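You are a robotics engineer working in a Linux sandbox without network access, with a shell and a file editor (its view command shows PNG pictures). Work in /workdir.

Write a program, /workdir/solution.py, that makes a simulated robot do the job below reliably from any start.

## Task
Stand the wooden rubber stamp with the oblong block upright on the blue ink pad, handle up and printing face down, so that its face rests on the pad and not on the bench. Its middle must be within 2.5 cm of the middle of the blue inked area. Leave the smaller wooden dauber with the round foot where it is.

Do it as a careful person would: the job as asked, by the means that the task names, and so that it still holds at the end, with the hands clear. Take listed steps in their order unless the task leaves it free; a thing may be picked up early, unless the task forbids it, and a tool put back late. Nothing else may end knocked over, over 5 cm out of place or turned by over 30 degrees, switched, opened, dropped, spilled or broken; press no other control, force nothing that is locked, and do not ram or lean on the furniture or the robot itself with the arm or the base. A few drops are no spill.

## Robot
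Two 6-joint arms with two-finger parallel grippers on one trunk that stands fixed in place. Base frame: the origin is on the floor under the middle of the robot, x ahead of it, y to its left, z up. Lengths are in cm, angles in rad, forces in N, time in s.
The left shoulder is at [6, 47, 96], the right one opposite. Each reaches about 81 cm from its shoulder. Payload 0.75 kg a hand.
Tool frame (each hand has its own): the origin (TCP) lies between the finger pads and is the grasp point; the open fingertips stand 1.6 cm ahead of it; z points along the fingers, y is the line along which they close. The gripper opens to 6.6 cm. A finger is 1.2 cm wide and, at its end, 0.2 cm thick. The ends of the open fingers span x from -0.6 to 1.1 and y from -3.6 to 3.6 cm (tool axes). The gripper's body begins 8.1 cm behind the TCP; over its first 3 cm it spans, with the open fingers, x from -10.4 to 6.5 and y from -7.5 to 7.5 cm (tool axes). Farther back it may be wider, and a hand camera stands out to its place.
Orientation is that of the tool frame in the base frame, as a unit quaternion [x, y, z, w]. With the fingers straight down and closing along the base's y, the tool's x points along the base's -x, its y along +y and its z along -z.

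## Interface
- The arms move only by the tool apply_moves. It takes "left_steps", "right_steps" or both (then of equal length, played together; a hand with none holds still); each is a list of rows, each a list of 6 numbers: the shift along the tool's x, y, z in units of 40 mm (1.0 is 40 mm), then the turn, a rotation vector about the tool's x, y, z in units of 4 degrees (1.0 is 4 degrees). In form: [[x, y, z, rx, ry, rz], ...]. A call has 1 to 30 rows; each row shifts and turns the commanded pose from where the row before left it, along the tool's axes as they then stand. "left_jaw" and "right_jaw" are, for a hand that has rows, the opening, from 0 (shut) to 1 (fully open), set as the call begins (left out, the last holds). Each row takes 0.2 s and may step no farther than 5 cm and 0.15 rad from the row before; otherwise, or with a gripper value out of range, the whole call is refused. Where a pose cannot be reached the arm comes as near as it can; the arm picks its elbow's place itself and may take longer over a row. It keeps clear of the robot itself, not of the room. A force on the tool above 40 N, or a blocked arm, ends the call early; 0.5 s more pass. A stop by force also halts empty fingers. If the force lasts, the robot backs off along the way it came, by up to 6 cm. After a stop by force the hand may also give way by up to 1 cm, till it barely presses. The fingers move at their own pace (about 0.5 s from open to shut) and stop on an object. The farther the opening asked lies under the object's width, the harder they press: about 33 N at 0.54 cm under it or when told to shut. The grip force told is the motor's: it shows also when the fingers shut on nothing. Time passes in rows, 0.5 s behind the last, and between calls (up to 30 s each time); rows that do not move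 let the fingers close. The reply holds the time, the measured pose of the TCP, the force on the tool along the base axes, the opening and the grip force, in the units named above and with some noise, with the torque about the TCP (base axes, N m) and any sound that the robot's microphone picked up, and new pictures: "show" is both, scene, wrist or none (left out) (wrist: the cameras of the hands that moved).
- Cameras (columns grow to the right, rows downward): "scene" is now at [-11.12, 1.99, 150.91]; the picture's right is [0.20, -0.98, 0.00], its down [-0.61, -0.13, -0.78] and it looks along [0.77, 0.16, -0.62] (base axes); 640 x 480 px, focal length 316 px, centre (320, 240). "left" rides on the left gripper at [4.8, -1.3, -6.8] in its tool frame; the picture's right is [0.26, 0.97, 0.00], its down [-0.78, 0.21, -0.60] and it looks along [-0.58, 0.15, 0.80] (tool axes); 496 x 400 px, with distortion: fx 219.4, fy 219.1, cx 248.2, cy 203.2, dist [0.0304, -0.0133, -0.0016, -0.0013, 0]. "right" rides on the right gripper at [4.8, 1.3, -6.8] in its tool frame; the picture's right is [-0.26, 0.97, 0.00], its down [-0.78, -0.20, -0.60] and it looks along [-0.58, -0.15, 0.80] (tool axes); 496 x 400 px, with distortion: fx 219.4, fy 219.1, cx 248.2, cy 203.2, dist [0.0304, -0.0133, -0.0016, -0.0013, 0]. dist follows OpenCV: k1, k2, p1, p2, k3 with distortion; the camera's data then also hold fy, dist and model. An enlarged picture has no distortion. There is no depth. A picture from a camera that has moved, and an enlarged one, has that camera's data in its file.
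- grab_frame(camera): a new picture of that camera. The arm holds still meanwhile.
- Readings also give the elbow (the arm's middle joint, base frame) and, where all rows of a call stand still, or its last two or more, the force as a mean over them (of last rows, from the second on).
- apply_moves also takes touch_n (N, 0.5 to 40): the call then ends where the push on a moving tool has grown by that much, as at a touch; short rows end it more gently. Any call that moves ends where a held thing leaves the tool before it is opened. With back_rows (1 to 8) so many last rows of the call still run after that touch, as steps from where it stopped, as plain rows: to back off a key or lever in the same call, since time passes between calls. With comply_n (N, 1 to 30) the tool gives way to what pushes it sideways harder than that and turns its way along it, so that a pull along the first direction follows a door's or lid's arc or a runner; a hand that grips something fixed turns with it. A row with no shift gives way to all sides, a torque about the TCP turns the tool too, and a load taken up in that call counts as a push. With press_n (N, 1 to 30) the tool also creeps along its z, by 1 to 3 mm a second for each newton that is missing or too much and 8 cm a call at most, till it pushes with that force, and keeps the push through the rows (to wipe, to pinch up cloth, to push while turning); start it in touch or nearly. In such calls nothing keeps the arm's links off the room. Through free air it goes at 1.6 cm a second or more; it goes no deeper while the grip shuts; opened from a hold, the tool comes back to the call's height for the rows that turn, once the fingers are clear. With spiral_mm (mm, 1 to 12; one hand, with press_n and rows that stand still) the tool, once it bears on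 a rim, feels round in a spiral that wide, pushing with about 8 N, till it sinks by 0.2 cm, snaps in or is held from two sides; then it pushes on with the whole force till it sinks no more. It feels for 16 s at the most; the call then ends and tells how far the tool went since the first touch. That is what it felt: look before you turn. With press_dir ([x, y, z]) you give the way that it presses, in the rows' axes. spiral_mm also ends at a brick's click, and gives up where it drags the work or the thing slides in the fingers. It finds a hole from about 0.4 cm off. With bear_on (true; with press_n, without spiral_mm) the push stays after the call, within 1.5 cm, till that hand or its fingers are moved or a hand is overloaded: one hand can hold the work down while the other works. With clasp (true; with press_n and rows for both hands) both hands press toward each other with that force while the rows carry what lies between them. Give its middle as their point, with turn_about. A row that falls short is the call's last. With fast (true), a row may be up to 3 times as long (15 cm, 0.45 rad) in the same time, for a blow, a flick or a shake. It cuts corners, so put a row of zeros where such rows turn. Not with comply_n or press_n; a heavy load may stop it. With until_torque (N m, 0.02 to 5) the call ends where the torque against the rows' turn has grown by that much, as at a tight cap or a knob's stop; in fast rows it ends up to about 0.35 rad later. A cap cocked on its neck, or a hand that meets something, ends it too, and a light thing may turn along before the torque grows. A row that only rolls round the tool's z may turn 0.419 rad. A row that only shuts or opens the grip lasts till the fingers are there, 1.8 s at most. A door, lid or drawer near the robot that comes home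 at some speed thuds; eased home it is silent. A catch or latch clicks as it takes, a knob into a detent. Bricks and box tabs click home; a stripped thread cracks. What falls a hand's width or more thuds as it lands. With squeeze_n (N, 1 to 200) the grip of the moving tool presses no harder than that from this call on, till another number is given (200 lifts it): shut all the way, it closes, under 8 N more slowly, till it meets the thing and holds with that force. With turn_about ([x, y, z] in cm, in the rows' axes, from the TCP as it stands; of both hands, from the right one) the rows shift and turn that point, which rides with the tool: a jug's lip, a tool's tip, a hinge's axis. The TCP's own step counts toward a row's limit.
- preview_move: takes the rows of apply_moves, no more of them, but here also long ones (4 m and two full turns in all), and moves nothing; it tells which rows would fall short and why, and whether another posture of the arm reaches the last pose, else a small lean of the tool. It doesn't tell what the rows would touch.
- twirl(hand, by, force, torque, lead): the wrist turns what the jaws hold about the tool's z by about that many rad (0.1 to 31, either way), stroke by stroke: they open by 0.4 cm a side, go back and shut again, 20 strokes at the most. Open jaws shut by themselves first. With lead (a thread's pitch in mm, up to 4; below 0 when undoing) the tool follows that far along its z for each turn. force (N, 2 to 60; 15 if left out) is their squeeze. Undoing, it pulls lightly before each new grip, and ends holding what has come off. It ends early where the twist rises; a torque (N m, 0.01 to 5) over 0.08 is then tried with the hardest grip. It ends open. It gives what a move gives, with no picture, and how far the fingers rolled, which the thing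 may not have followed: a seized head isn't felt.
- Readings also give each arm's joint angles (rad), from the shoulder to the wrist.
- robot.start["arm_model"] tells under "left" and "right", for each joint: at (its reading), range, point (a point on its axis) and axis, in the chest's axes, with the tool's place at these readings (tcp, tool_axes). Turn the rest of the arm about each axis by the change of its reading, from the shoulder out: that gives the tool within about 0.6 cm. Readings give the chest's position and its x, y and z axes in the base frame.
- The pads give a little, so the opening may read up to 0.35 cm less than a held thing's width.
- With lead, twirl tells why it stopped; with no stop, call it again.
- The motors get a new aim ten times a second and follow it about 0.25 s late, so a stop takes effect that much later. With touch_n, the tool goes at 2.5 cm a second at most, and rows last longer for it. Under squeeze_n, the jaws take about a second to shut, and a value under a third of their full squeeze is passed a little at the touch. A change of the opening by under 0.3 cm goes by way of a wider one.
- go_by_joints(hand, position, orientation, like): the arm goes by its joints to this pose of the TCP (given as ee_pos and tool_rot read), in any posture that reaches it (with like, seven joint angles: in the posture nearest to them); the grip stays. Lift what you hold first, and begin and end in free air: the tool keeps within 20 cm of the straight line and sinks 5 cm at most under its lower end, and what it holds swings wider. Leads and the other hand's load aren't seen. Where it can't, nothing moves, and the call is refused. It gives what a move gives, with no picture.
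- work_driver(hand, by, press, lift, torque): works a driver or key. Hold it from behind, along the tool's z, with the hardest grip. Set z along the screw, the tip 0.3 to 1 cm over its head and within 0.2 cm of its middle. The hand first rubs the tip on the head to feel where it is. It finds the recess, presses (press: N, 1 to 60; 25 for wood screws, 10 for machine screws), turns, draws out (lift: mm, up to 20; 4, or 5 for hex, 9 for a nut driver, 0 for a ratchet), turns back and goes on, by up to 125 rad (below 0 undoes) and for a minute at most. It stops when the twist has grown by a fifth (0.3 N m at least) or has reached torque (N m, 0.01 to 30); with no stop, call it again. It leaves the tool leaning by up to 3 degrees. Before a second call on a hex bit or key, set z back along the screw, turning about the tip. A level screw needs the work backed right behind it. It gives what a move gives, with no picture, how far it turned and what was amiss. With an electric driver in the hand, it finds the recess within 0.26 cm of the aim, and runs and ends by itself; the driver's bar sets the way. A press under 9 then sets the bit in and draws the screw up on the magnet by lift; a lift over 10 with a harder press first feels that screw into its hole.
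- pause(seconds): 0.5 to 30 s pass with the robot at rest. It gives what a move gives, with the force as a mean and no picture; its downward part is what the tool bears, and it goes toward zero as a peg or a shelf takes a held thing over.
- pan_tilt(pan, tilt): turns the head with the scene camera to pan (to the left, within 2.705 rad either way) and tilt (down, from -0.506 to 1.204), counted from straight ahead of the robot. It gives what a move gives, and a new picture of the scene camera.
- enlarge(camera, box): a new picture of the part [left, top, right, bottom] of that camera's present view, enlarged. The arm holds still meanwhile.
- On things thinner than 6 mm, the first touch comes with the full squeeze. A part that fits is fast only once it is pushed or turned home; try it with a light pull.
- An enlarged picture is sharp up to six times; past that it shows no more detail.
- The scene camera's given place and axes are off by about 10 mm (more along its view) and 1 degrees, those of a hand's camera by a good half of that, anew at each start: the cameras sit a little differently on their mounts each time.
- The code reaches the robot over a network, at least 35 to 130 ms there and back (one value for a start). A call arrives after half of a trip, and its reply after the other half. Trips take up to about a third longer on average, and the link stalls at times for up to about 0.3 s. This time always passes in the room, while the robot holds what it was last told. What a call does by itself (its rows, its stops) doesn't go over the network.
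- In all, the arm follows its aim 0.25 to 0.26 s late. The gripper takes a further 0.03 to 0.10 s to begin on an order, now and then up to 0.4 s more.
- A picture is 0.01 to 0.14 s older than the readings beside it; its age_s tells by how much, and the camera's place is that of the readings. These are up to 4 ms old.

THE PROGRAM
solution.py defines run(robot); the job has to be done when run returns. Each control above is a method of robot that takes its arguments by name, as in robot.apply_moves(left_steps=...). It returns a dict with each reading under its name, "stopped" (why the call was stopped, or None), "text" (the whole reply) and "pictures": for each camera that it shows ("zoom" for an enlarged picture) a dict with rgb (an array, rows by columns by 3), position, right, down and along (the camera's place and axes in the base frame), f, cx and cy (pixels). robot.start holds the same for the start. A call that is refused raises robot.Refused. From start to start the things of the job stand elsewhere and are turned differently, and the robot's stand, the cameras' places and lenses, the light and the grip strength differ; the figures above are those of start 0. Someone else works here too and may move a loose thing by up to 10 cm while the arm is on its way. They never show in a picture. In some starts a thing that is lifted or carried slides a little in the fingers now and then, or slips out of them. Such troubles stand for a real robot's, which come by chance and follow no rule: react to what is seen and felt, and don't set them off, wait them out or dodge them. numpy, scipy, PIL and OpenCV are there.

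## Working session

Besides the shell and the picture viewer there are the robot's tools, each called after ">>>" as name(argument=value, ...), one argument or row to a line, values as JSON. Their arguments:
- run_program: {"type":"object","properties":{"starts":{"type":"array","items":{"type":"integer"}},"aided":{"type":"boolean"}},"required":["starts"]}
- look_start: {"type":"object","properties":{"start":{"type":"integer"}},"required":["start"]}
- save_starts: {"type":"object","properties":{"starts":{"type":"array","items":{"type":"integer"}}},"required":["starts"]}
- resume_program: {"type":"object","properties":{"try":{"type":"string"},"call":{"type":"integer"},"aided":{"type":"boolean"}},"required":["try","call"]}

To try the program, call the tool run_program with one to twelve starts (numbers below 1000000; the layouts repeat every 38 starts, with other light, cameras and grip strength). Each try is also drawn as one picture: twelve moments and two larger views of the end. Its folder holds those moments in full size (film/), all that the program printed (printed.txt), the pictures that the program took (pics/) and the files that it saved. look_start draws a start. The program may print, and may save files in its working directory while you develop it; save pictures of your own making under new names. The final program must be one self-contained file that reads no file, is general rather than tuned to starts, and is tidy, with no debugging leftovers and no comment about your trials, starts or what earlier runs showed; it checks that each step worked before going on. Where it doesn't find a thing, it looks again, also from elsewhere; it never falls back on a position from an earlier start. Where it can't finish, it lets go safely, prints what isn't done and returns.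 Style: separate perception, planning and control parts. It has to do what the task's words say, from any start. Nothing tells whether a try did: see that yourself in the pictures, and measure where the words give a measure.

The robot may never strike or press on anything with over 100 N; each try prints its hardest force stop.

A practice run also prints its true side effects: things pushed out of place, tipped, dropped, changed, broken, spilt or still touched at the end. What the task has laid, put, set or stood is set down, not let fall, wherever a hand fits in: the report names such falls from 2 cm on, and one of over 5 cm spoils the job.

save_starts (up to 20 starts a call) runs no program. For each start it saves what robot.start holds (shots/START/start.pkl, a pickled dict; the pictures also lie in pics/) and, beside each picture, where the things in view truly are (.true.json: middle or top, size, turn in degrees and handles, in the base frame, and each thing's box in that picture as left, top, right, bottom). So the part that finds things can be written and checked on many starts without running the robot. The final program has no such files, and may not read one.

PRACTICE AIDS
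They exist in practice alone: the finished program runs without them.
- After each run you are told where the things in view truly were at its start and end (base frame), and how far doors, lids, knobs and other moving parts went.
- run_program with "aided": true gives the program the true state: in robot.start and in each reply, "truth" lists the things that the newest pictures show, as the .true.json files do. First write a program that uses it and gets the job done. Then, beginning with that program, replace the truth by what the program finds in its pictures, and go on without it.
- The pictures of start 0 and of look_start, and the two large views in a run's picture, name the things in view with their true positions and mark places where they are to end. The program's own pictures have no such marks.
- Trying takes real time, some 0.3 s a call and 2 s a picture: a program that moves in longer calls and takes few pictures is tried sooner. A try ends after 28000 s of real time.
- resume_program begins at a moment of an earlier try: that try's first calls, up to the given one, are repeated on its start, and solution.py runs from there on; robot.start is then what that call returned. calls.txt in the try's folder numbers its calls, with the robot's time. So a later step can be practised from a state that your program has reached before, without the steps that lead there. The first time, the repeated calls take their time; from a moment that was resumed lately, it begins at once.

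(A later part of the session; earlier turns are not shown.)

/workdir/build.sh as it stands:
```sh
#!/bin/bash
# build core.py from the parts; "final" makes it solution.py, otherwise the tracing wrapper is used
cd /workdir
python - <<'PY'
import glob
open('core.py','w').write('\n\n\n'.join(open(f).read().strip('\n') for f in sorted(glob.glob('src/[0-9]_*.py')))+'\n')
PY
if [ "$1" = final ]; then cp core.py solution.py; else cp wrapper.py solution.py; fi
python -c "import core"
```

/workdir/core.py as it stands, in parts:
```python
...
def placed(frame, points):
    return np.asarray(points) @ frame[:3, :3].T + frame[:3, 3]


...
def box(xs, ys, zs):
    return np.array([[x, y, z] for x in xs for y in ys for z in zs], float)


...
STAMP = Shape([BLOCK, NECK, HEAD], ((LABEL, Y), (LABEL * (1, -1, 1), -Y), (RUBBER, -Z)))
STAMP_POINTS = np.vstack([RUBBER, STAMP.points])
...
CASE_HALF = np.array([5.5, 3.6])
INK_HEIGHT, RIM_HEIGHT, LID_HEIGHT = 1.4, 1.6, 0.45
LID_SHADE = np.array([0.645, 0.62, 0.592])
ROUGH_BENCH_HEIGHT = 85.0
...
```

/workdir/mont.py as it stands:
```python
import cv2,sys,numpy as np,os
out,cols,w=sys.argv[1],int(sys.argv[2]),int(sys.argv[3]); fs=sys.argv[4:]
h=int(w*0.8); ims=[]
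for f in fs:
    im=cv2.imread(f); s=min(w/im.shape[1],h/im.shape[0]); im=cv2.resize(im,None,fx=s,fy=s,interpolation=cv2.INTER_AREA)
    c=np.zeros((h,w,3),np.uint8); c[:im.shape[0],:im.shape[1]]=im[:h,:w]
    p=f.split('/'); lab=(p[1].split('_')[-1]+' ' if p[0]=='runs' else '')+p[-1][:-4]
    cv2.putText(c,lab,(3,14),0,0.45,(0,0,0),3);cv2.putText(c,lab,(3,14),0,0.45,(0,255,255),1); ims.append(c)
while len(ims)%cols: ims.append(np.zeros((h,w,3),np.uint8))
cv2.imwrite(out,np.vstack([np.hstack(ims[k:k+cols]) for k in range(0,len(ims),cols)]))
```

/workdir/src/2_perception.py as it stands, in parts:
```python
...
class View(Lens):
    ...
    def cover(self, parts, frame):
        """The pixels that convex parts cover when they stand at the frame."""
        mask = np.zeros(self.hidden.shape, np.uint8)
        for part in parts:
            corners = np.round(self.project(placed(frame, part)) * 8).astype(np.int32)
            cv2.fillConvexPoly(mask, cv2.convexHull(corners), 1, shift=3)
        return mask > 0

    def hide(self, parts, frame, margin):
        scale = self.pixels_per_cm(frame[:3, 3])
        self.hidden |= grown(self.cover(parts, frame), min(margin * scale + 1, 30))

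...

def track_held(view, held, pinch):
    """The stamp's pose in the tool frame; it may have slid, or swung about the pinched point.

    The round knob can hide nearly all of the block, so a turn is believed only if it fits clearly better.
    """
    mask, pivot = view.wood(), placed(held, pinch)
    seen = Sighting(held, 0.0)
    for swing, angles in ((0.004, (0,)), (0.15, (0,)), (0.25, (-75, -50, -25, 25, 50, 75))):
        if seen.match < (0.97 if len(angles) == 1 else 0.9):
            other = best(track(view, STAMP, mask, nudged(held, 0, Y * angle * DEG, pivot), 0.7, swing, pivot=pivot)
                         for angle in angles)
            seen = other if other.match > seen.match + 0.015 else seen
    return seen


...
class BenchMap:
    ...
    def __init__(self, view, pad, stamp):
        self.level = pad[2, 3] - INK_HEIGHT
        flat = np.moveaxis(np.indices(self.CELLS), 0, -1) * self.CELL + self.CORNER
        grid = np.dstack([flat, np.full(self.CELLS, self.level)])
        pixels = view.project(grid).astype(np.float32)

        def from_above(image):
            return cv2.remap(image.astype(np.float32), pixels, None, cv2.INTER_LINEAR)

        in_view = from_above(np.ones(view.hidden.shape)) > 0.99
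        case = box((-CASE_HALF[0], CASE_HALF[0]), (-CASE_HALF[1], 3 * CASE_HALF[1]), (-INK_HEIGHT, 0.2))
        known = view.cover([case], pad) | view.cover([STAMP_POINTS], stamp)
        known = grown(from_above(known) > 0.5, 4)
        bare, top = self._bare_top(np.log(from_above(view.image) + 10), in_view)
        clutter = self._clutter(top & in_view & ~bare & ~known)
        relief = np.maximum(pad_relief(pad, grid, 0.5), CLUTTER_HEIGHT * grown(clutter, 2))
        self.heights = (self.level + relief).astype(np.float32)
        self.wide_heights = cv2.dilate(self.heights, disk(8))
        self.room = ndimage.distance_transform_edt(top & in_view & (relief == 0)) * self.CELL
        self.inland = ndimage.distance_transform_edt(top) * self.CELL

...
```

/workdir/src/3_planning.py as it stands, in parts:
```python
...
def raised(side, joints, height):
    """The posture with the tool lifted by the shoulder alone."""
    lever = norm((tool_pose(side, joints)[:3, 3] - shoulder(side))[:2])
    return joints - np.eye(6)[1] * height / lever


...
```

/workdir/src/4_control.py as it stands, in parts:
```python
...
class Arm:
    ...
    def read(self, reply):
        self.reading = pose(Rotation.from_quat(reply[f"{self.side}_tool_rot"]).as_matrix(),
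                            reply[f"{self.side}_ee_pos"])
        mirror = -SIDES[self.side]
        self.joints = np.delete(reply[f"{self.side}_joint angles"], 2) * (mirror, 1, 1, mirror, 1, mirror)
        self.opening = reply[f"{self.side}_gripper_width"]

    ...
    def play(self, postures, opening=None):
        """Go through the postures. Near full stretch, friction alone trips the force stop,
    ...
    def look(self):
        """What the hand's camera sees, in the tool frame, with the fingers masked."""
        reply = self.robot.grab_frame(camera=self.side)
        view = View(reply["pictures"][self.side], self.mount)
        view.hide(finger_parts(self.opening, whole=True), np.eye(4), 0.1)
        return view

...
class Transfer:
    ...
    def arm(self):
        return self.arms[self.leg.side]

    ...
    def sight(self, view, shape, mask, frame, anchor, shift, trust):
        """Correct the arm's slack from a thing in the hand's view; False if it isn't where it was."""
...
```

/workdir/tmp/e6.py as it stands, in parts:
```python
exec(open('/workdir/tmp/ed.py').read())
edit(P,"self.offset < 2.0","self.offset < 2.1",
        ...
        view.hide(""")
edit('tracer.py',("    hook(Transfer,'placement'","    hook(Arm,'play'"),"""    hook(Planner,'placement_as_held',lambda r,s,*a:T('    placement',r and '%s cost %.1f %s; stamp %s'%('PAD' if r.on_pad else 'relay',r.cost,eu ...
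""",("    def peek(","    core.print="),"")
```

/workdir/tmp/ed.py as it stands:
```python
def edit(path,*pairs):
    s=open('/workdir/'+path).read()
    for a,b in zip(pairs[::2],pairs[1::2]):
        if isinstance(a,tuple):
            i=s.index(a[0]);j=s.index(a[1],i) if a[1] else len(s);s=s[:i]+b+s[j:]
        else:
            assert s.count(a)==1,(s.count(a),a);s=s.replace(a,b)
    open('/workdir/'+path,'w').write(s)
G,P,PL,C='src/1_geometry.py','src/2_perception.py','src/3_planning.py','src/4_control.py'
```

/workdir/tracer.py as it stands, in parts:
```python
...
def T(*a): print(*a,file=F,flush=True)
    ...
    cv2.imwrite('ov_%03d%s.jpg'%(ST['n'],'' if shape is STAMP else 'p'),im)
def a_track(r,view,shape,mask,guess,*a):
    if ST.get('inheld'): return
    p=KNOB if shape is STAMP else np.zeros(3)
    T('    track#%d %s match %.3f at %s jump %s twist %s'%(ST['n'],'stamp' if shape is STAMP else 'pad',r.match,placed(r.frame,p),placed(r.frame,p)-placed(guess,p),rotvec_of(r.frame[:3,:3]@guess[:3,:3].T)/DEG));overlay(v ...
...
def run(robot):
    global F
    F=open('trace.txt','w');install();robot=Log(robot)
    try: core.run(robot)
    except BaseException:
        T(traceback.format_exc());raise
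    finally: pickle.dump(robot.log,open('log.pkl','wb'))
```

```bash
cd /workdir && cat src/4_control.py
```

```text
# ======================================================================================
# Control
# ======================================================================================

# How far each joint comes to rest from its command, when it last moved down and up.
FRICTION_LAG = np.array([[0.003, 0.034, 0.002, 0.002, 0.012, 0.002],
                         [-0.003, -0.002, -0.012, -0.002, 0.002, -0.002]])
MILD_STOP = 45
EMPTY_OPENING = 0.8
HOVER = (10.0, 1.0)  # back along the fingers and up
APPROACH = ((3.0, 2.0, 0.7), (0.8, 0.9, 0.45), (0.0, 0.0, 0.35))  # back, up and tolerance
MOST_ROUNDS, MOST_TOUCH_UPS = 14, 2


class Setback(Exception):
    """A step did not work out, so the bench has to be looked at anew."""


class Arm:
    """Moves one arm through postures, making up for the friction in its joints."""

    def __init__(self, robot, side):
        self.robot, self.side = robot, side
        self.read(robot.start)
        self.command, self.aim = self.reading, self.joints
        self.lag, self.way = FRICTION_LAG.copy(), np.zeros(6, int)
        self.slack = Slack()
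        self.mount = inv(self.reading) @ camera_pose(robot.start["pictures"][side])

    def read(self, reply):
        self.reading = pose(Rotation.from_quat(reply[f"{self.side}_tool_rot"]).as_matrix(),
                            reply[f"{self.side}_ee_pos"])
        mirror = -SIDES[self.side]
        self.joints = np.delete(reply[f"{self.side}_joint angles"], 2) * (mirror, 1, 1, mirror, 1, mirror)
        self.opening = reply[f"{self.side}_gripper_width"]

    @property
    def tool(self):
        return self.slack.as_seen(self.reading)

    def send(self, aims, opening=None):
        """Lead the commanded joints through the aims; False if a mild force stop cut that short."""
        frames = [self.command]
        for aim in aims + aims[-1:]:
            frames += waypoints(frames[-1], tool_pose(self.side, aim), 4.5, 0.14)
        changes = [inv(before) @ after for before, after in zip(frames, frames[1:])]
        rows = [np.r_[change[:3, 3] / 4, rotvec_of(change[:3, :3]) / (4 * DEG)].tolist() for change in changes]
        jaw = {} if opening is None else {f"{self.side}_jaw": opening / FULL_OPENING}
        for first in range(0, len(rows), 30):
            try:
                reply = self.robot.apply_moves(**{f"{self.side}_steps": rows[first:first + 30]}, **jaw)
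            except self.robot.Refused as refusal:
                self.command = frames[first]
                raise Setback(f"a move was refused ({refusal})") from refusal
            self.read(reply)
            if reply["stopped"] or "commanded pose is now" in reply["text"]:
                self.command, self.aim = self.reading, self.joints
                force = re.search(r"limit at (\d+) N", reply["stopped"] or "")
                if force and int(force[1]) <= MILD_STOP:
                    return False
                raise Setback(reply["stopped"] or "the arm fell short of its aim")
        self.command, self.aim = frames[-1], aims[-1]
        return True

    def aims_for(self, postures):
        aims, last = [], self.joints
        for joints in postures:
            moves = np.abs(joints - last) > 0.001
            self.way, last = np.where(moves, joints > last, self.way), np.where(moves, joints, last)
            aims.append(joints - self.lag[self.way, range(6)])
        return aims

    def play(self, postures, opening=None):
        """Go through the postures. Near full stretch, friction alone trips the force stop,
        so the move goes on after a mild stop for as long as the arm gets anywhere."""
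        stalls = 0
        for _ in range(25):
            before = self.joints
            if self.send(self.aims_for(postures), opening):
                self.lag[self.way, range(6)] = self.joints - self.aim
                self.lag = np.clip(self.lag, FRICTION_LAG - 0.022, FRICTION_LAG + 0.022)
                return
            stalls = stalls + 1 if norm(self.joints - before) < 0.008 else 0
            if stalls > 3:
                break
            postures = postures[np.argmin(norm(postures - self.joints, axis=1)) + 1:] or postures[-1:]
        raise Setback("something holds the arm back")

    def glide(self, tool, step=0.6):
        self.play([posture(self.side, self.slack.as_read(frame)) for frame in waypoints(self.tool, tool, step, 0.06)])

    def rise(self, height):
        self.play([raised(self.side, self.joints, lift) for lift in np.linspace(0, height, int(height) + 3)[1:]])

    def creep(self, height):
        self.send([raised(self.side, self.aim, height * share) for share in (0.5, 1)])

    def set_opening(self, opening):
        if not any(self.send([self.aim] * 3, opening) for _ in range(3)):
            raise Setback("something holds the fingers back")

    def look(self):
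        """What the hand's camera sees, in the tool frame, with the fingers masked."""
        reply = self.robot.grab_frame(camera=self.side)
        view = View(reply["pictures"][self.side], self.mount)
        view.hide(finger_parts(self.opening, whole=True), np.eye(4), 0.1)
        return view

    def hold_high(self, azimuth, dip, position):
        """Swing the open hand to a pose well above the bench, given as for the left arm."""
        sign = SIDES[self.side]
        tool = pose(hand_rotation(sign * azimuth * DEG, dip * DEG), np.multiply(position, (1, sign, 1)))
        for _ in range(2):
            with suppress(Setback):
                self.play(sweep(self.side, self.joints, posture(self.side, tool)), FULL_OPENING)
                return

    def park(self):
        self.hold_high(-10, 70, (36, 48, 110))

    def calibrate(self):
        """Find how the camera sits on the hand, from the fingers against changing backgrounds."""
        views = [View(self.robot.start["pictures"][self.side], self.mount)]
        for azimuth, dip, x, y in ((-25, 78, 42, 32), (-10, 70, 38, 46), (-30, 85, 48, 26), (-5, 80, 48, 40),
                                   (0, 88, 50, 50), (-45, 75, 46, 20)):
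            self.hold_high(azimuth, dip, (x, y, 110))
            views.append(self.look())
            mount = calibrate_mount(views) if len(views) > 2 else None
            if mount is not None:
                self.mount = mount
                return


class Surveyor:
    """Finds the pad and the stamp with the head, or else from above with a hand."""

    def __init__(self, robot, arms):
        self.robot, self.arms = robot, arms

    def survey(self):
        for pan in (0.03, 0.45, -0.35):
            scene = self.study("scene", self.robot.pan_tilt(pan=pan, tilt=0.75))
            if scene:
                return scene
        for side, arm in self.arms.items():
            arm.hold_high(-20, 88, (48, 26, 112))
            scene = self.study(side, self.robot.grab_frame(camera=side))
            arm.park()
            if scene:
                return scene
        return None

    def study(self, camera, reply):
        picture = reply["pictures"][camera]
        lens = Lens(picture, camera_pose(picture))

        def enlarged(middle, share):
            half = lens.size * np.clip(share, 1 / 6, 1) / 2
            middle = np.clip(middle, half, lens.size - half)
            corners = [int(round(edge)) for edge in (*(middle - half), *(middle + half))]
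            return self.robot.enlarge(camera=camera, box=corners)["pictures"]["zoom"]

        def find(spots, locate):
            found = best([])
            for spot in spots:
                close = enlarged(lens.project(spot), 28 * lens.pixels_per_cm(spot) / lens.size[0])
                found = best([found, locate(View(close, lens.frame, wide.cast), spot)])
                if found.match > 0.8:
                    break
            return found.frame if found.match > 0.7 else None

        if camera == "scene":
            picture = side_by_side(*(enlarged(lens.size * (across, 0.5), 0.5) for across in (0.25, 0.75)))
        wide = View(picture, lens.frame)
        pad = find(candidate_spots(wide, wide.ink(), ROUGH_BENCH_HEIGHT + INK_HEIGHT, 4, 80), locate_pad)
        if pad is None:
            return None
        stamp = find(candidate_spots(wide, wide.wood(), pad[2, 3] + 0.5, 5, 50),
                     lambda view, spot: locate_stamp(view, spot, pad))
        return None if stamp is None else Scene(pad, stamp, BenchMap(wide, pad, stamp))


class Transfer:
    """One leg: take the stamp, carry it and set it down, checking each step by sight and feel."""

    def __init__(self, arms, planner, leg, failures):
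        self.arms, self.planner, self.scene, self.leg, self.failures = arms, planner, planner.scene, leg, failures
        self.held = None

    @property
    def arm(self):
        return self.arms[self.leg.side]

    def carry_out(self):
        self.hover()
        self.approach()
        self.take()
        self.set_down(self.carry())
        self.let_go()

    def grasp_pose(self, back, up):
        tool = self.scene.stamp @ self.leg.grasp.tool
        return shifted(tool, up * Z - back * tool[:3, 2])

    def sight(self, view, shape, mask, frame, anchor, shift, trust):
        """Correct the arm's slack from a thing in the hand's view; False if it isn't where it was."""
        guess = inv(self.arm.tool) @ frame
        seen = track(view, shape, mask, guess, shift, 0.035 * shift)
        jump = norm(placed(seen.frame, anchor) - placed(guess, anchor))
        twist = norm(rotvec_of(seen.frame[:3, :3] @ guess[:3, :3].T))
        if seen.match < 0.62 or jump > 1.8 * shift or twist > 16 * DEG:
            return False
        self.arm.slack.learn(self.arm.reading, frame, seen.frame, anchor, trust)
        return True

    def sight_stamp(self, shift, trust):
        view = self.arm.look()
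        if not self.sight(view, STAMP, view.wood(), self.scene.stamp, self.leg.grasp.pinch, shift, trust):
            raise Setback("the stamp is not where it was")

    def hover(self):
        """Look at the stamp from a hand's breadth away, and plan again with the slack so found."""
        for attempt in range(3):
            arm, hovering = self.arm, self.grasp_pose(*HOVER)
            arm.play(self.planner.route(arm.side, arm.joints, hovering), self.leg.grasp.opening)
            self.sight_stamp(3.2, 0.8)
            if attempt < 2:
                self.leg = self.planner.next_leg(self.failures, arm.side) or self.leg
            if self.arm is not arm:
                arm.park()
            elif norm(self.grasp_pose(*HOVER)[:3, 3] - hovering[:3, 3]) < 4:
                return

    def approach(self):
        self.arm.set_opening(self.leg.grasp.opening)
        for back, up, tolerance in APPROACH:
            target = self.grasp_pose(back, up)
            for _ in range(4):
                self.arm.glide(target)
                self.sight_stamp(1.0 + 0.15 * back, 0.25 * up)
                miss = norm(self.arm.tool[:3, 3] - target[:3, 3])
                if miss < tolerance:
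                    break
            if miss > 2.5 * tolerance:
                raise Setback("the hand does not get to the stamp")

    def take(self):
        self.arm.set_opening(0)
        if abs(self.arm.opening - self.leg.grasp.width + 0.15) > 0.55:
            raise Setback("the fingers missed the stamp")
        self.held = inv(self.leg.grasp.grip)
        self.arm.rise(HEADWAY)

    def check_hold(self):
        """Measure how the stamp sits in the fingers; gives the view with the stamp masked."""
        view = self.arm.look()
        if self.arm.opening < EMPTY_OPENING:
            raise Setback("the stamp slipped out of the fingers")
        seen = track_held(view, self.held, self.leg.grasp.pinch)
        if seen.match < 0.62:
            raise Setback("the stamp sits oddly in the fingers")
        self.held = seen.frame
        view.hide(STAMP.parts, self.held, 0.3)
        return view

    def haul(self, tool):
        """Carry the stamp a stretch toward the tool pose; True if that was the whole way."""
        route = self.planner.route(self.leg.side, self.arm.joints, tool, self.held)
        stretch = self.planner.safe_stretch(self.leg.side, route)
        self.arm.play(stretch)
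        return len(stretch) == len(route)

    def carry(self):
        """Bring the stamp over its place, till it hangs there as it is to rest; gives the tool's pose at rest."""
        placement, pad_seen, arrivals = None, False, 0
        for _ in range(40):
            view = self.check_hold()
            if arrivals and placement.on_pad and not pad_seen:
                if not self.sight(view, INK, view.ink(), self.scene.pad, np.zeros(3), 2.5, 0.7):
                    raise Setback("the pad is not where it was")
                pad_seen, arrivals = True, 0
            placement = self.planner.placement_as_held(self.leg, self.held, placement and placement.tool)
            if placement is None:
                raise Setback("no place is within reach with this hold")
            target = shifted(placement.tool, 2.5 * Z)
            if placement.on_pad and not pad_seen:
                target = self.planner.pad_viewpoint(self.leg.side, placement, view)
            elif len(waypoints(self.arm.tool, target, 0.5 + 0.3 * arrivals, (4 + arrivals) * DEG)) == 1:
                return placement.tool
            arrivals = arrivals + 1 if self.haul(target) else 0
        raise Setback("the stamp does not get to its place")

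    def set_down(self, tool):
        for height in (1.7, 1.1):
            self.arm.glide(shifted(tool, height * Z), 0.3)
        self.touch_down(tool[2, 3])

    def touch_down(self, height):
        """Sink in small steps till the arm stops following; that is expected with the tool at the height."""
        arm, shortfall = self.arm, 0.0
        while shortfall < (0.4 if arm.tool[2, 3] < height + 0.8 else 1.0):
            before = arm.tool[2, 3]
            if before < height - 2.5:
                break
            arm.creep(-0.3)
            shortfall = max(0.0, shortfall + 0.26 - (before - arm.tool[2, 3]))
        arm.creep(shortfall)

    def let_go(self):
        arm = self.arm
        upright = self.held is not None and lean(arm.tool @ self.held) < 40 * DEG
        arm.set_opening(FULL_OPENING if upright else self.leg.grasp.opening)
        self.held = None
        arm.rise(2.5)
        arm.glide(shifted(arm.tool, 4 * Z - 4 * arm.tool[:3, 2]), 1.2)

    def break_off(self):
        """Put down what is held, on a bare spot if one is in reach, and lift the hand clear."""
        arm, grasp = self.arm, self.leg.grasp
        if self.held is not None and arm.opening > EMPTY_OPENING:
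            spot = self.planner.placement(arm.side, grasp.grip, grasp.width, arm.tool, on_pad=(False,))
            with suppress(Setback):
                arm.rise(1.5)
                if spot:
                    arm.play(self.planner.route(arm.side, arm.joints, self.at_rest(spot.tool, 2.5), self.held))
            with suppress(Setback):
                self.set_down(self.at_rest(arm.tool))
        for _ in range(3):
            with suppress(Setback):
                self.let_go()
                return

    def at_rest(self, tool, air=0.0):
        """The tool pose, raised or lowered till the held stamp has so much air under it."""
        air -= self.planner.clearance(placed(tool @ self.held, STAMP_POINTS), self.scene.bench.heights)
        return shifted(tool, air * Z)


def run(robot):
    arms = {side: Arm(robot, side) for side in SIDES}
    slacks = {side: arm.slack for side, arm in arms.items()}
    surveyor = Surveyor(robot, arms)
    for arm in arms.values():
        arm.calibrate()
        arm.park()
    scene, failures, touch_ups = surveyor.survey(), [], 0
    for _ in range(MOST_ROUNDS):
        if scene is None or scene.done or (scene.standing and touch_ups == MOST_TOUCH_UPS):
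            break
        touch_ups += scene.standing
        planner = Planner(scene, slacks)
        leg = planner.next_leg(failures)
        if leg is None:
            break
        transfer = Transfer(arms, planner, leg, failures)
        try:
            transfer.carry_out()
        except Setback as setback:
            print(f"Starting over: {setback}.")
            transfer.break_off()
        transfer.arm.park()
        before, scene = scene, surveyor.survey()
        unmoved = scene and norm(placed(scene.stamp, KNOB) - placed(before.stamp, KNOB)) < 1.5
        failures = failures + [transfer.leg] if unmoved else []
    if scene is None:
        print("Not done: the stamp or the ink pad is nowhere to be seen.")
    elif scene.standing:
        print(f"Done: the stamp stands on the pad, {scene.offset:.1f} cm from the middle of the ink.")
    else:
        print("Not done: the stamp could not be stood on the middle of the ink pad.")
```

```bash
cd /workdir && python - <<'E'
exec(open('/workdir/tmp/ed.py').read())
edit('tracer.py',"def a_track(r,view,shape,mask,guess,*a):","def a_track(r,view,shape,mask,guess,*a,**k):",
"T(traceback.format_exc());raise","T(traceback.format_exc());print('CRASH',traceback.format_exc().strip().split('\\n')[-1])")
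E
./build.sh; cat runs/010_start19/trace.txt | cut -c1-200 | head -120
```

```text
      #1 t4.6 l rows20 p[41.99, 32.16, 110.3] F[16 -7  9] w6.60/0 
      TRUE stamp [61.8, -1.7, 86.8] 4.0 86 84.9
      TRUE pad [56.3, 1.8, 86.4] -87.0
        err [-0.01  0.16  0.3 ] dq [ 13  -8   3 -18  -5   6] way [1 0 1 0 0 1] lag [ 10  26  -9 -16   7   4]
      #3 t7.3 l rows10 p[37.81, 46.13, 110.07] F[13 -2  8] w6.60/0 
        err [-0.19  0.13  0.07] dq [ 9 -8  7 -8 -1 14] way [1 0 1 0 0 1] lag [ 18  18  -2 -20   6  18]
  mount [-1.18 -0.25  0.37]
      #5 t9.1 l rows5 p[36.01, 48.03, 110.1] F[13 -1  7] w6.60/0 
        err [0.01 0.03 0.1 ] dq [ 0 -4  1  0 -5 -1] way [1 0 1 0 1 1] lag [ 19  14  -1 -20  -3  17]
      #6 t13.3 r rows18 p[41.86, -32.1, 110.3] F[16  8  9] w6.60/0 
        err [-0.14 -0.1   0.3 ] dq [-10 -14   6  16  -7  -6] way [0 0 1 1 0 0] lag [-7 20 -6 14  5 -4]
      #8 t15.9 r rows10 p[37.96, -46.21, 109.98] F[13  3 10] w6.60/0 
        err [-0.04 -0.21 -0.02] dq [-10   1   1   4   1 -16] way [0 0 1 1 0 0] lag [-16  21  -5  18   6 -20]
  mount [-0.11 -0.05  0.46]
      #10 t17.7 r rows5 p[36.08, -47.9, 110.09] F[14  1  6] w6.60/0 
        err [0.08 0.1  0.09] dq [ 3  2 -3  3 -1  6] way [0 0 1 1 1 0] lag [-14  23  -8  20   1 -14]
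  pad match 0.983 [59.52  1.71 85.74] yaw -87
  STAMP match 0.911 mid [65.37 -1.86 86.23] yaw 4 tilt 86 roll 1
  planner 2376 relays [1.7s]
  LEG right block cost 8.6 (grasp 2.1) open 4.2 [62.41 -5.27 87.6 ] az11 dip37 roll4 -> relay [ 65.95 -49.41  87.58] az45 dip38 roll-0 [0.5s]
  -- hover
      #16 t29.8 r rows30 p[54.4, -6.7, 94.69] F[-13 -15   1] w4.20/0 
        err [-0.13  0.09  0.13] dq [ 2 -2 -4 12  6 -8] way [1 1 0 0 0 1] lag [ -1  -4  -2  14  12 -10]
    track#17 stamp match 0.877 at [ 1.45  4.86 12.22] jump [ 1.61 -0.13 -2.35] twist [-2.99 -3.92 -2.43]
    slack [-2.9  -1.04 -0.43] [ 0.37 -3.29  2.9 ]
  LEG right block cost 7.7 (grasp 1.2) open 4.2 [62.79 -5.13 87.29] az-4 dip34 roll4 -> relay [ 65.26 -45.47  87.25] az75 dip35 roll0 [0.5s]
  -- approach
      #18 t32.0 r rows4 p[54.4, -6.67, 94.68] F[-5 -8  3] w4.20/0 
      #19 t34.5 r rows10 p[57.36, -6.08, 90.51] F[-15 -19   2] w4.20/0 
        err [-0.06 -0.09 -0.05] dq [-1 -2  5  2 -3 -3] way [1 1 0 0 1 1] lag [ -3  -6   3  16  -2 -12]
    track#20 stamp match 0.831 at [1.28 5.8  6.16] jump [-0.28  0.09 -0.19] twist [ 1.63 -1.81 -1.43]
    slack [-3.01 -0.84  0.04] [-0.75 -4.08  2.55]
      #21 t36.6 r rows6 p[58.32, -4.98, 88.82] F[-16 -18   4] w4.20/0 
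        err [-0.79  0.94  0.14] dq [18 -3  2  2 -2  6] way [0 1 0 0 1 0] lag [ 4 -9  6 18 -4 -8]
    track#22 stamp match 0.751 at [0.05 4.76 4.43] jump [-0.25  0.01  0.06] twist [ 1.25 -5.52 -0.57]
    slack [-3.02 -0.78  0.13] [-1.09 -5.29  2.3 ]
      #23 t38.0 r rows3 p[59.28, -5.81, 88.8] F[-11 -12   4] w4.20/0 
        err [0.17 0.05 0.03] dq [ -1   7 -15   5   2  -4] way [0 1 0 0 1 1] lag [  3  -2  -9  23  -2 -17]
    track#24 stamp match 0.783 at [0.72 5.63 3.39] jump [-0.17  0.02  0.02] twist [ 1.28 -5.01 -0.82]
    slack [-3.07 -0.71  0.25] [-1.5  -6.38  2.09]
      #25 t39.6 r rows4 p[59.68, -5.84, 87.63] F[-15 -16   6] w4.20/0 
      TRUE stamp [61.8, -1.7, 86.9] 4.0 86 84.9
        err [-0.03  0.    0.09] dq [-1 -5  8 -5 -9  8] way [0 1 0 0 0 1] lag [ 2 -8 -1 18  3 -9]
    track#26 stamp match 0.617 at [-0.96  5.72  2.22] jump [-1.04  0.   -0.09] twist [-3.45 -0.92  7.86]
PRINT Starting over: the stamp is not where it was.
  -- break_off
  -- let_go
      #27 t41.3 r rows4 p[59.71, -5.83, 87.62] F[-14 -14   5] w4.20/0 
      #28 t42.9 r rows5 p[59.9, -5.73, 88.54] F[-1 -2 -8] w4.20/0 
      TRUE stamp [61.9, -1.7, 86.8] 4.0 86 84.9
        err [-0.02 -0.07 -1.42] dq [ 0 26 -7 -2  0 -3] way [0 0 0 0 0 1] lag [  2  49  -8  16   3 -12]
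      #29 t44.9 r rows7 p[56.74, -5.44, 95.68] F[18 20 -5] w4.20/0 
        err [0.16 0.1  0.92] dq [ 0 -7 -9 -9  1  5] way [1 0 1 1 1 0] lag [ -3  42 -16  11  -1  -3]
      #30 t51.5 r rows30 p[35.73, -48.39, 110.15] F[13  0  6] w6.60/0 
      #31 t52.7 r rows3 p[35.42, -48.42, 110.17] F[13  1  5] w6.60/0 
        err [-0.58 -0.42  0.17] dq [-23 -25  17  12  -3 -11] way [0 0 1 1 1 0] lag [-19  17   1  20  -4 -14]
  pad match 0.984 [59.52  1.7  85.73] yaw -87
  STAMP match 0.911 mid [65.37 -1.87 86.22] yaw 4 tilt 86 roll 1
  planner 2376 relays [1.6s]
  LEG right block cost 8.6 (grasp 1.2) open 4.2 [62.78 -5.15 87.28] az-4 dip35 roll4 -> relay [ 66.22 -49.14  87.24] az45 dip35 roll-0 [0.7s]
  -- hover
      #37 t64.4 r rows30 p[51.93, -7.01, 94.45] F[ -8 -12   3] w4.20/0 
      #38 t66.0 r rows5 p[51.4, -5.55, 93.96] F[-10 -17   2] w4.20/0 
        err [-0.09 -0.27 -0.25] dq [-1 -1  8  5  3 -1] way [1 1 0 0 0 1] lag [ -4  -8   0  20   6 -14]
    track#39 stamp match 0.801 at [ 1.77  5.61 13.06] jump [ 1.25 -0.45  0.41] twist [ 0.68  1.37 -0.73]
    slack [-3.32 -0.93 -0.73] [-2.18 -5.2   1.98]
  LEG right block cost 8.6 (grasp 1.2) open 4.2 [62.78 -5.15 87.28] az-4 dip35 roll4 -> relay [ 67.29 -48.94  87.24] az60 dip35 roll-0 [0.6s]
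  -- approach
      #40 t68.2 r rows4 p[51.41, -5.5, 93.99] F[ -6 -12   3] w4.20/0 
      #41 t71.4 r rows13 p[56.05, -4.85, 90.18] F[-14 -17   4] w4.20/0 
        err [-0.95  1.06 -0.07] dq [ 23   0   5 -18   0  20] way [0 1 0 1 0 0] lag [ 4 -8  6  2  6  6]
    track#42 stamp match 0.767 at [0.39 4.7  7.1 ] jump [-0.59  0.14 -0.1 ] twist [ 1.93 -5.24 -1.66]
    slack [-3.36 -0.66 -0.28] [-3.57 -7.7   1.46]
      #43 t73.0 r rows4 p[57.02, -5.61, 90.77] F[-13 -18   3] w4.20/0 
        err [0.06 0.02 0.06] dq [ 0  2 -5 -1  1  5] way [0 1 0 0 1 1] lag [ 3 -6  1 20 -3 -9]
    track#44 stamp match 0.810 at [1.69 5.63 6.26] jump [-0.09  0.06 -0.06] twist [-0.96  1.68  0.27]
    slack [-3.21 -0.69 -0.16] [-3.14 -6.92  1.84]
      #45 t75.1 r rows6 p[58.87, -5.85, 88.32] F[-16 -18   4] w4.20/0 
        err [-0.05 -0.06 -0.16] dq [-2  2  4  3 -5 -6] way [0 1 0 1 0 0] lag [ 2 -5  5  4  1  0]
    track#46 stamp match 0.730 at [-0.14  5.78  3.42] jump [-0.68  0.02 -0.04] twist [ 0.85 -4.14 -0.77]
    slack [-2.96 -0.7   0.4 ] [-3.46 -7.82  1.73]
      #47 t76.5 r rows3 p[59.28, -5.61, 89.31] F[ -7 -10  -1] w4.20/0 
        err [0.11 0.19 0.27] dq [-1  1 -6 -6 -7 -5] way [1 0 0 0 1 1] lag [ -5  18  -2  14 -10 -14]
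    track#48 stamp match 0.770 at [1.25 5.46 3.56] jump [ 0.23  0.02 -0.06] twist [ 1.15 -3.61 -0.13]
    slack [-3.3  -0.58  0.21] [-3.68 -8.61  1.49]
      #49 t77.9 r rows3 p[58.84, -5.61, 89.21] F[6 5 3] w4.20/0 
        err [0.01 0.07 0.36] dq [ 1 -2 -1 -5  3 13] way [1 1 1 0 1 1] lag [-4 -6  0  9 -7 -1]
    track#50 stamp match 0.725 at [1.12 5.5  3.86] jump [-0.02 -0.08  0.17] twist [ 1.48 -4.93 -0.92]
    slack [-3.35 -0.58  0.14] [-4.14 -9.67  1.25]
      #51 t79.7 r rows5 p[59.45, -5.77, 87.69] F[-9 -8  6] w4.20/0 
      TRUE stamp [61.8, -1.7, 86.8] 4.0 86 84.9
        err [ 0.01 -0.04  0.27] dq [-1 -6  5 -2 -3  4] way [0 1 0 0 0 1] lag [  1 -12   3   7  -2   3]
    track#52 stamp match 0.403 at [-1.6   6.03  2.26] jump [-1.86  0.28 -0.09] twist [ 1.31  4.52 -0.51]
PRINT Starting over: the stamp is not where it was.
  -- break_off
  -- let_go
      #53 t81.3 r rows4 p[59.48, -5.77, 87.68] F[-8 -8  6] w4.20/0 
      #54 t83.0 r rows5 p[59.53, -5.7, 88.54] F[ 0  0 -7] w4.20/0 
        err [-0.09 -0.18 -1.59] dq [  0  25  -2   5   0 -10] way [0 0 0 0 0 1] lag [ 1 43  1 12 -2 -7]
      #55 t84.9 r rows7 p[56.3, -5.46, 95.27] F[16 19 -6] w4.20/0 
        err [0.08 0.02 0.49] dq [-1 -7  0 -5 -3  6] way [1 0 1 1 1 0] lag [-5 36 -1 -1 -9  7]
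      #56 t91.5 r rows30 p[36.36, -48.22, 110.31] F[13  1  6] w6.60/0 
      #57 t92.9 r rows4 p[35.71, -48.19, 110.41] F[13  0  7] w6.60/0 
        err [-0.29 -0.19  0.41] dq [-18 -16   3  17   2 -18] way [0 0 1 1 1 0] lag [-17  20   3  16  -8 -11]
  pad match 0.983 [59.5   1.71 85.75] yaw -87
  STAMP match 0.915 mid [65.33 -1.88 86.25] yaw 4 tilt 86 roll 2
  planner 2376 relays [1.4s]
  LEG left knob cost 7.8 (grasp 3.5) open 4.3 [64.82  0.77 87.05] az-46 dip38 roll0 -> PAD [58.85  1.98 92.38] az-37 dip40 roll123 [0.5s]
  -- hover
      #63 t103.5 l rows27 p[59.26, 6.65, 94.25] F[-17  12   1] w4.30/0 
        err [-0.08  0.21  0.04] dq [  1  -4   2  10  10 -13] way [0 1 0 0 0 1] lag [  4  -6   4 -10  16   4]
    track#64 stamp match 0.854 at [ 1.67 -3.   10.08] jump [ 0.86 -2.93 -1.53] twist [-0.19 -0.75 -1.29]
    slack [-3.39 -0.71  0.19] [-0.92  0.1   0.76]
  LEG left knob cost 4.8 (grasp 2.5) open 4.3 [65.02  0.59 86.89] az-51 dip42 roll0 -> PAD [59.02  1.81 92.18] az-30 dip41 roll131 [0.2s]
  -- approach
      #65 t105.4 l rows4 p[59.29, 6.61, 94.3] F[-14  10   2] w4.30/0 
      #66 t108.4 l rows12 p[59.86, 1.48, 90.76] F[-22  16   1] w4.30/0 
        err [-0.37 -0.13 -0.32] dq [ -3   0   9 -12   5   6] way [0 1 0 1 1 0] lag [  2  -6  12 -14   2   8]
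    track#67 stamp match 0.856 at [1.35 0.6  4.59] jump [ 0.02  0.17 -0.14] twist [-0.09  0.22 -0.02]
    slack [-3.32 -0.52  0.26] [-0.83  0.15  0.8 ]
```

```bash
cd /workdir && ls runs/010_start19/*.jpg | head -30 && python mont.py tmp/a.png 3 520 runs/010_start19/ov_0{15,17,20,24,26,52}.jpg
```

```text
runs/010_start19/ov_015.jpg
runs/010_start19/ov_017.jpg
runs/010_start19/ov_020.jpg
runs/010_start19/ov_022.jpg
runs/010_start19/ov_024.jpg
runs/010_start19/ov_026.jpg
runs/010_start19/ov_036.jpg
runs/010_start19/ov_039.jpg
runs/010_start19/ov_042.jpg
runs/010_start19/ov_044.jpg
runs/010_start19/ov_046.jpg
runs/010_start19/ov_048.jpg
runs/010_start19/ov_050.jpg
runs/010_start19/ov_052.jpg
runs/010_start19/ov_062.jpg
runs/010_start19/ov_064.jpg
runs/010_start19/ov_067.jpg
runs/010_start19/ov_069.jpg
runs/010_start19/ov_071.jpg
runs/010_start19/ov_073.jpg
runs/010_start19/ov_075.jpg
runs/010_start19/ov_077.jpg
```

View /workdir/tmp/a.png

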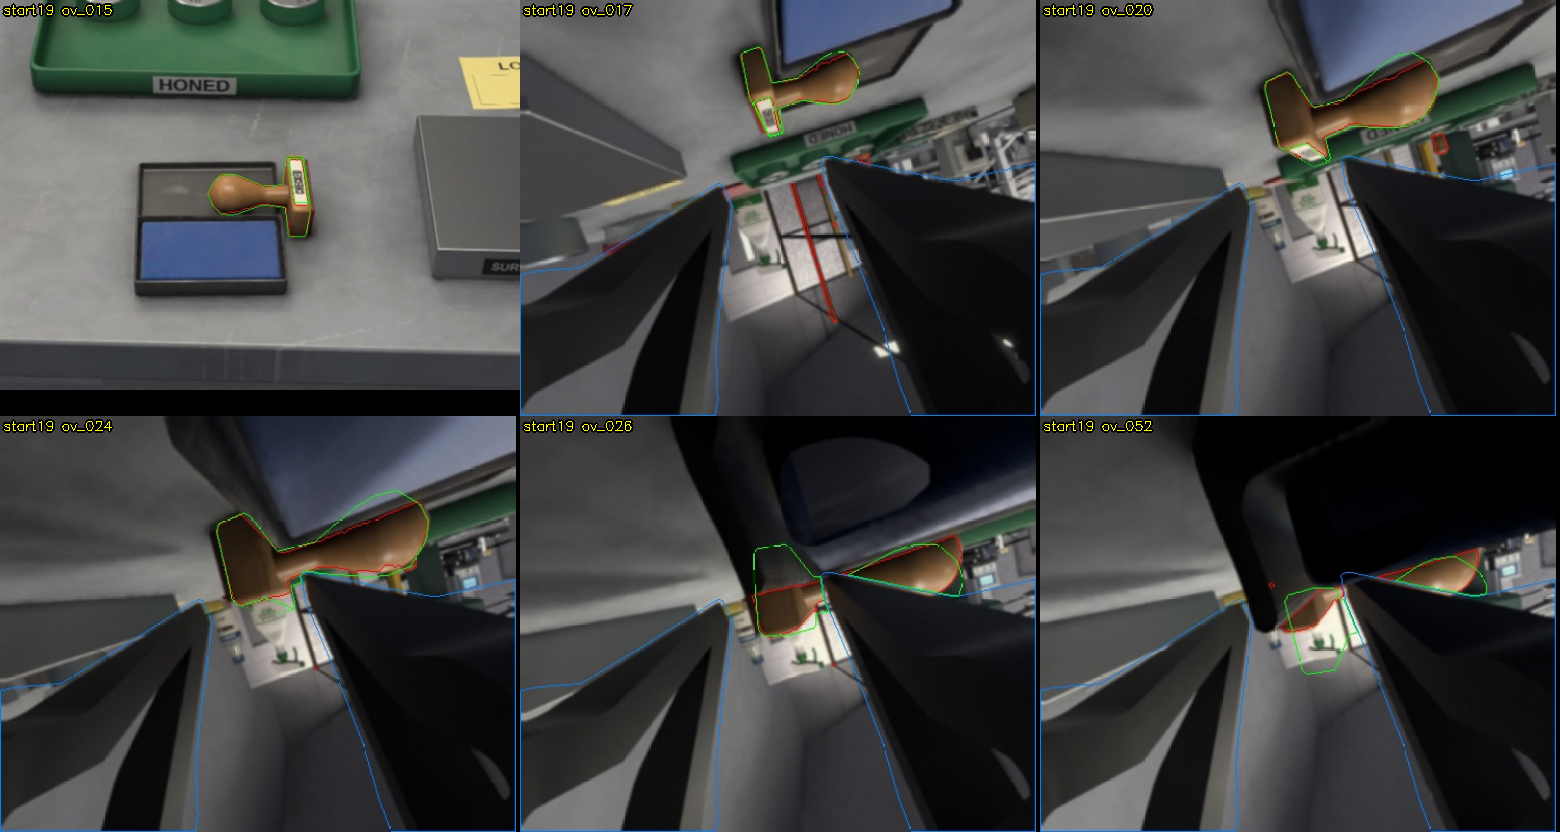

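```bash
cd /workdir && sed -n 121,150p runs/010_start19/trace.txt | cut -c1-170 | grep -v '^  File\|^    [a-z]*(' | head -32; echo; grep -n -B14 -A8 -- '-- take' runs/010_start17/trace.txt | cut -c1-170; grep LEG runs/010_start17/trace.txt; python mont.py tmp/a.png 3 520 runs/010_start19/ov_0{71,75,77}.jpg $(ls runs/010_start19/pics/*.png | tail -1) $(ls runs/010_start17/ov*.jpg | tail -1) $(ls runs/010_start17/pics/*.png | tail -1)
```

```text
      #68 t110.4 l rows6 p[61.45, 0.43, 88.77] F[-25  19   1] w4.30/0 
        err [ 0.13 -0.11  0.18] dq [  1   6 -14   1   3  -4] way [0 1 0 1 1 0] lag [  3  -1  -1 -13   5   4]
    track#69 stamp match 0.804 at [ 1.   -0.1   1.83] jump [-0.12 -0.07 -0.07] twist [ 0.01  0.93 -0.83]
    slack [-3.35 -0.59  0.4 ] [-0.75  0.39  0.92]
      #70 t112.0 l rows4 p[61.78, 0.08, 87.85] F[-26  21   3] w4.28/0 
      TRUE stamp [62.0, -1.7, 86.8] 2.0 86 84.9
        err [0.11 0.08 0.56] dq [  0  -5  -9  14   7 -14] way [0 1 0 1 1 0] lag [  3  -5 -10   1  12 -11]
    track#71 stamp match 0.842 at [0.49 0.05 0.92] jump [-0.14  0.19  0.05] twist [1.69 1.04 1.1 ]
    slack [-3.12 -0.57  0.47] [-0.75  0.39  0.92]
      #72 t113.2 l rows2 p[61.62, -0.42, 87.83] F[-22  20   6] w4.27/0 
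      TRUE stamp [61.8, -2.2, 86.8] 1.0 86 84.9
      TRUE pad [56.1, 1.4, 86.4] -88.0
        err [-0.28 -0.44  0.47] dq [ -9  -6   0  10  -4 -12] way [1 1 0 0 1 1] lag [ 10 -11 -11   0   8  -8]
    track#73 stamp match 0.838 at [0.46 0.09 0.96] jump [-0.21 -0.41  0.27] twist [2.04 1.04 1.71]
    slack [-3.22 -1.09  0.45] [-0.75  0.39  0.92]
      #74 t114.4 l rows2 p[61.7, -0.7, 87.8] F[-25  19   6] w4.28/0 
      TRUE stamp [61.9, -2.5, 86.8] 1.0 86 84.9
      TRUE pad [56.2, 1.1, 86.4] -88.0
        err [-0.1  -0.2   0.46] dq [ -2  -8   5 -12  -6  12] way [1 1 0 1 1 0] lag [  8 -18  -6 -11   1   1]
    track#75 stamp match 0.835 at [0.46 0.08 0.92] jump [-0.16 -0.13  0.19] twist [2.31 1.04 1.75]
    slack [-3.17 -1.37  0.45] [-0.75  0.39  0.92]
      #76 t115.7 l rows2 p[61.9, -0.87, 87.7] F[-24  18  10] w4.30/0 
      TRUE stamp [62.1, -2.6, 86.8] -2.0 86 84.9
      TRUE pad [56.3, 1.0, 86.4] -88.0
        err [ 0.05 -0.1   0.37] dq [  1  -4  -1 -15  -3   7] way [0 1 0 1 1 0] lag [  4 -22  -7 -24  -1   8]
    track#77 stamp match 0.842 at [0.4  0.14 0.81] jump [-0.15  0.11  0.15] twist [1.65 1.3  0.73]
    slack [-2.95 -1.46  0.46] [-0.75  0.39  0.92]
  -- take
      #78 t117.5 l rows4 p[61.93, -0.82, 87.51] F[-10   8   7] w2.99/27 
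      TRUE stamp [63.1, -3.0, 86.8] 15.0 86 84.9

36-    slack [-1.34  0.19  1.53] [-2.45 -4.63  6.67]
37-      #23 t35.8 r rows6 p[53.65, -14.53, 88.42] F[-11  -9   5] w4.20/0 
38-        err [-0.05  0.02  0.09] dq [ 1 -1  4 -8 -2  8] way [0 1 0 0 0 1] lag [ 3 -8  7  7 -1 -1]
39-    track#24 stamp match 0.933 at [-0.85  5.48  3.9 ] jump [-0.11  0.13  0.03] twist [-0.94  0.08 -1.22]
40-    slack [-1.1   0.26  1.63] [-2.53 -4.61  7.  ]
41-      #25 t37.4 r rows4 p[54.44, -14.58, 87.04] F[-12  -9   6] w4.20/0 
42-        err [-0.09 -0.1   0.05] dq [  2  -2   6 -11   7  15] way [0 1 0 0 0 1] lag [  5 -10  13  -4   6  14]
43-    track#26 stamp match 0.882 at [-1.51  5.55  2.62] jump [-0.06  0.06  0.19] twist [ 0.06  0.94 -0.99]
44-    slack [-0.87  0.29  1.66] [-2.53 -4.61  7.  ]
45-      #27 t38.6 r rows2 p[54.92, -14.34, 87.28] F[-13 -11   4] w4.20/0 
46-      TRUE stamp [57.5, -11.8, 86.6] 1.0 89 84.9
47-        err [0.15 0.11 0.26] dq [ -2  -1  -4 -12  -4  10] way [0 1 0 1 0 0] lag [  3 -11   9   8   2  -3]
48-    track#28 stamp match 0.879 at [-1.09  5.3   2.62] jump [0.03 0.04 0.16] twist [ 0.83  0.13 -1.66]
49-    slack [-0.72  0.32  1.71] [-2.53 -4.61  7.  ]
50:  -- take
51-      #29 t40.5 r rows4 p[55.0, -14.31, 87.25] F[-11 -10   6] w1.62/26 
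52-      TRUE stamp [57.8, -11.9, 86.6] 1.0 89 84.9
53-      #30 t42.3 r rows6 p[55.38, -13.97, 90.13] F[-1  0 -9] w1.73/0 
54-      TRUE stamp [58.0, -11.4, 89.2] 4.0 87 87.1
55-        err [ 0.09  0.07 -0.54] dq [  0  14 -11  14   1 -12] way [0 0 0 1 0 0] lag [  3  39  -2  20   3 -15]
56-  -- carry
57-      TRUE stamp [58.0, -11.4, 87.7] 4.0 90 85.2
58-Traceback (most recent call last):
  LEG right block cost 4.8 (grasp 0.2) open 4.2 [ 55.63 -14.74  85.36] az0 dip42 roll0 -> relay [ 61.3  -57.9   85.37] az60 dip42 roll-0 [0.9s]
  LEG right block cost 4.8 (grasp 0.2) open 4.2 [ 55.63 -14.74  85.36] az0 dip42 roll0 -> relay [ 60.24 -58.11  85.37] az45 dip42 roll-0 [0.6s]
```

View /workdir/tmp/a.png

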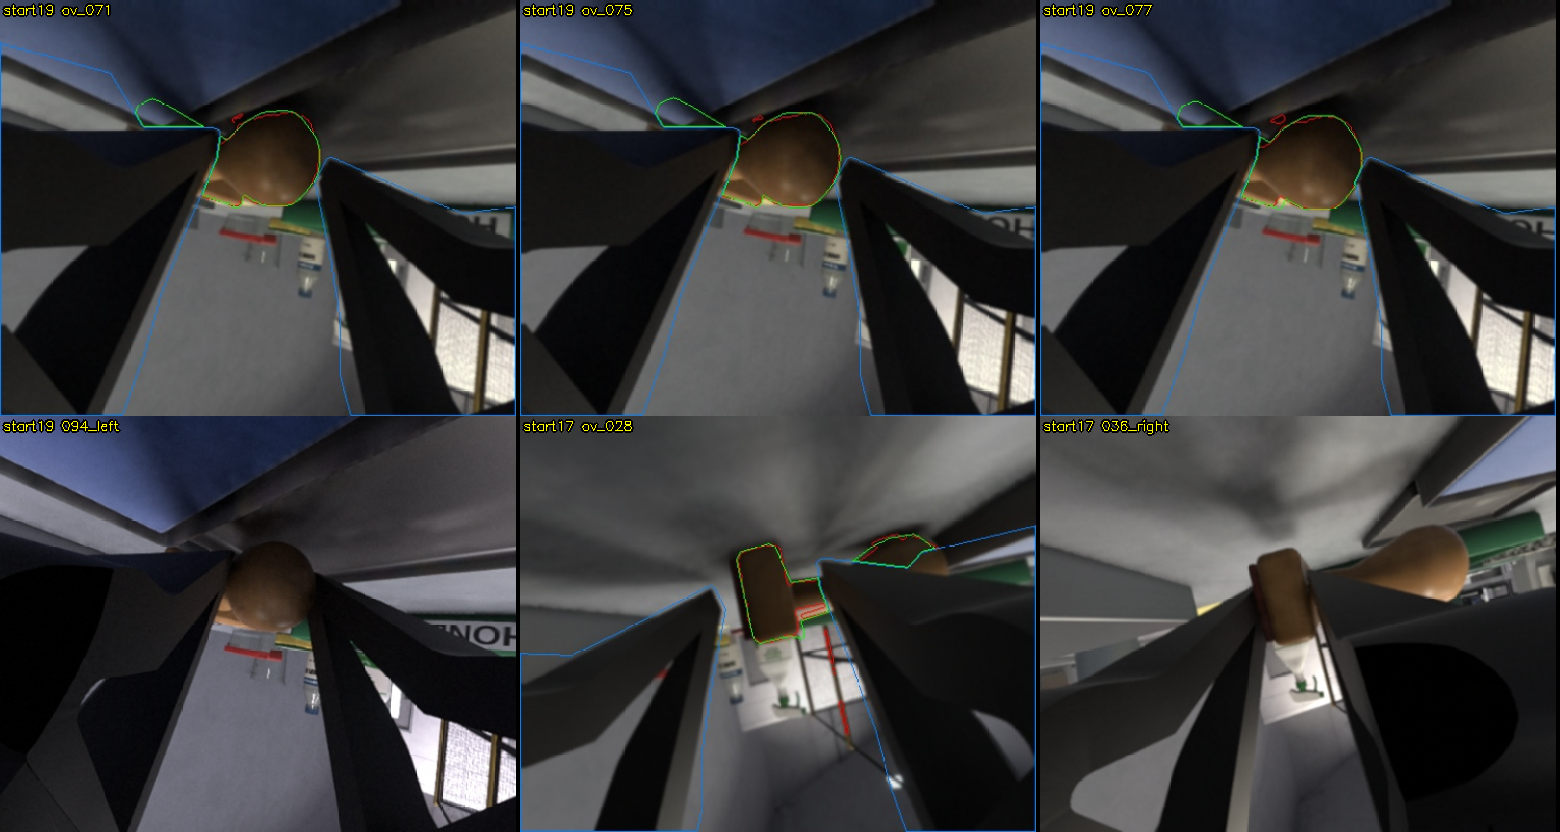

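```bash
cd /workdir && python - <<'E'
exec(open('/workdir/tmp/ed.py').read())
edit(G,"LID_SHADE =","CASE = box(*np.outer(CASE_HALF, (-1, 1)), (-INK_HEIGHT, RIM_HEIGHT - INK_HEIGHT))\nLID_SHADE =")
edit(P,"def track_held(view, held, pinch):",'''def hide_case(view, pad, stamp):
    """Mask the pad's case if it stands between the camera and a part of the stamp."""
    eye = view.frame[:3, 3]
    rays = placed(inv(pad), eye + (placed(stamp, STAMP.points) - eye) * np.linspace(0, 0.9, 30)[:, None, None])
    if ((np.abs(rays[..., :2]) < CASE_HALF).all(axis=-1) & (rays[..., 2] < 0)).any():
        view.hide([CASE], pad, 0.15)


def track_held(view, held, pinch):''',
'''        case = box((-CASE_HALF[0], CASE_HALF[0]), (-CASE_HALF[1], 3 * CASE_HALF[1]), (-INK_HEIGHT, 0.2))
        known = view.cover([case], pad) | view.cover([STAMP_POINTS], stamp)
''','''        known = view.cover([CASE, CASE + 2 * CASE_HALF[1] * Y], pad) | view.cover([STAMP_POINTS], stamp)
''')
edit(C,'''        self.play([raised(self.side, self.joints, lift) for lift in np.linspace(0, height, int(height) + 3)[1:]])
''','''        """Lift the hand by the shoulder, whose friction may swallow much of the first go."""
        top = self.reading[2, 3] + height
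        for _ in range(3):
            self.play([raised(self.side, self.joints, lift) for lift in np.linspace(0, height, int(height) + 3)[1:]])
            height = top - self.reading[2, 3]
            if height < 0.7:
                return
''','''        view = self.arm.look()
        if not self.sight(view, STAMP''','''        view = self.arm.look()
        if self.arm.slack.doubt < 1:
            hide_case(view, *(inv(self.arm.tool) @ frame for frame in (self.scene.pad, self.scene.stamp)))
        if not self.sight(view, STAMP''')
E
./build.sh; cat tmp/ed.py
```

```text
def edit(path,*pairs):
    s=open('/workdir/'+path).read()
    for a,b in zip(pairs[::2],pairs[1::2]):
        if isinstance(a,tuple):
            i=s.index(a[0]);j=s.index(a[1],i) if a[1] else len(s);s=s[:i]+b+s[j:]
        else:
            assert s.count(a)==1,(s.count(a),a);s=s.replace(a,b)
    open('/workdir/'+path,'w').write(s)
G,P,PL,C='src/1_geometry.py','src/2_perception.py','src/3_planning.py','src/4_control.py'
```

```bash
cd /workdir && python - <<'E'
exec(open('/workdir/tmp/ed.py').read())
edit(C,"if self.arm.slack.doubt < 1:","if shift < 2:")
E
./build.sh
```

```text
(no output)
```

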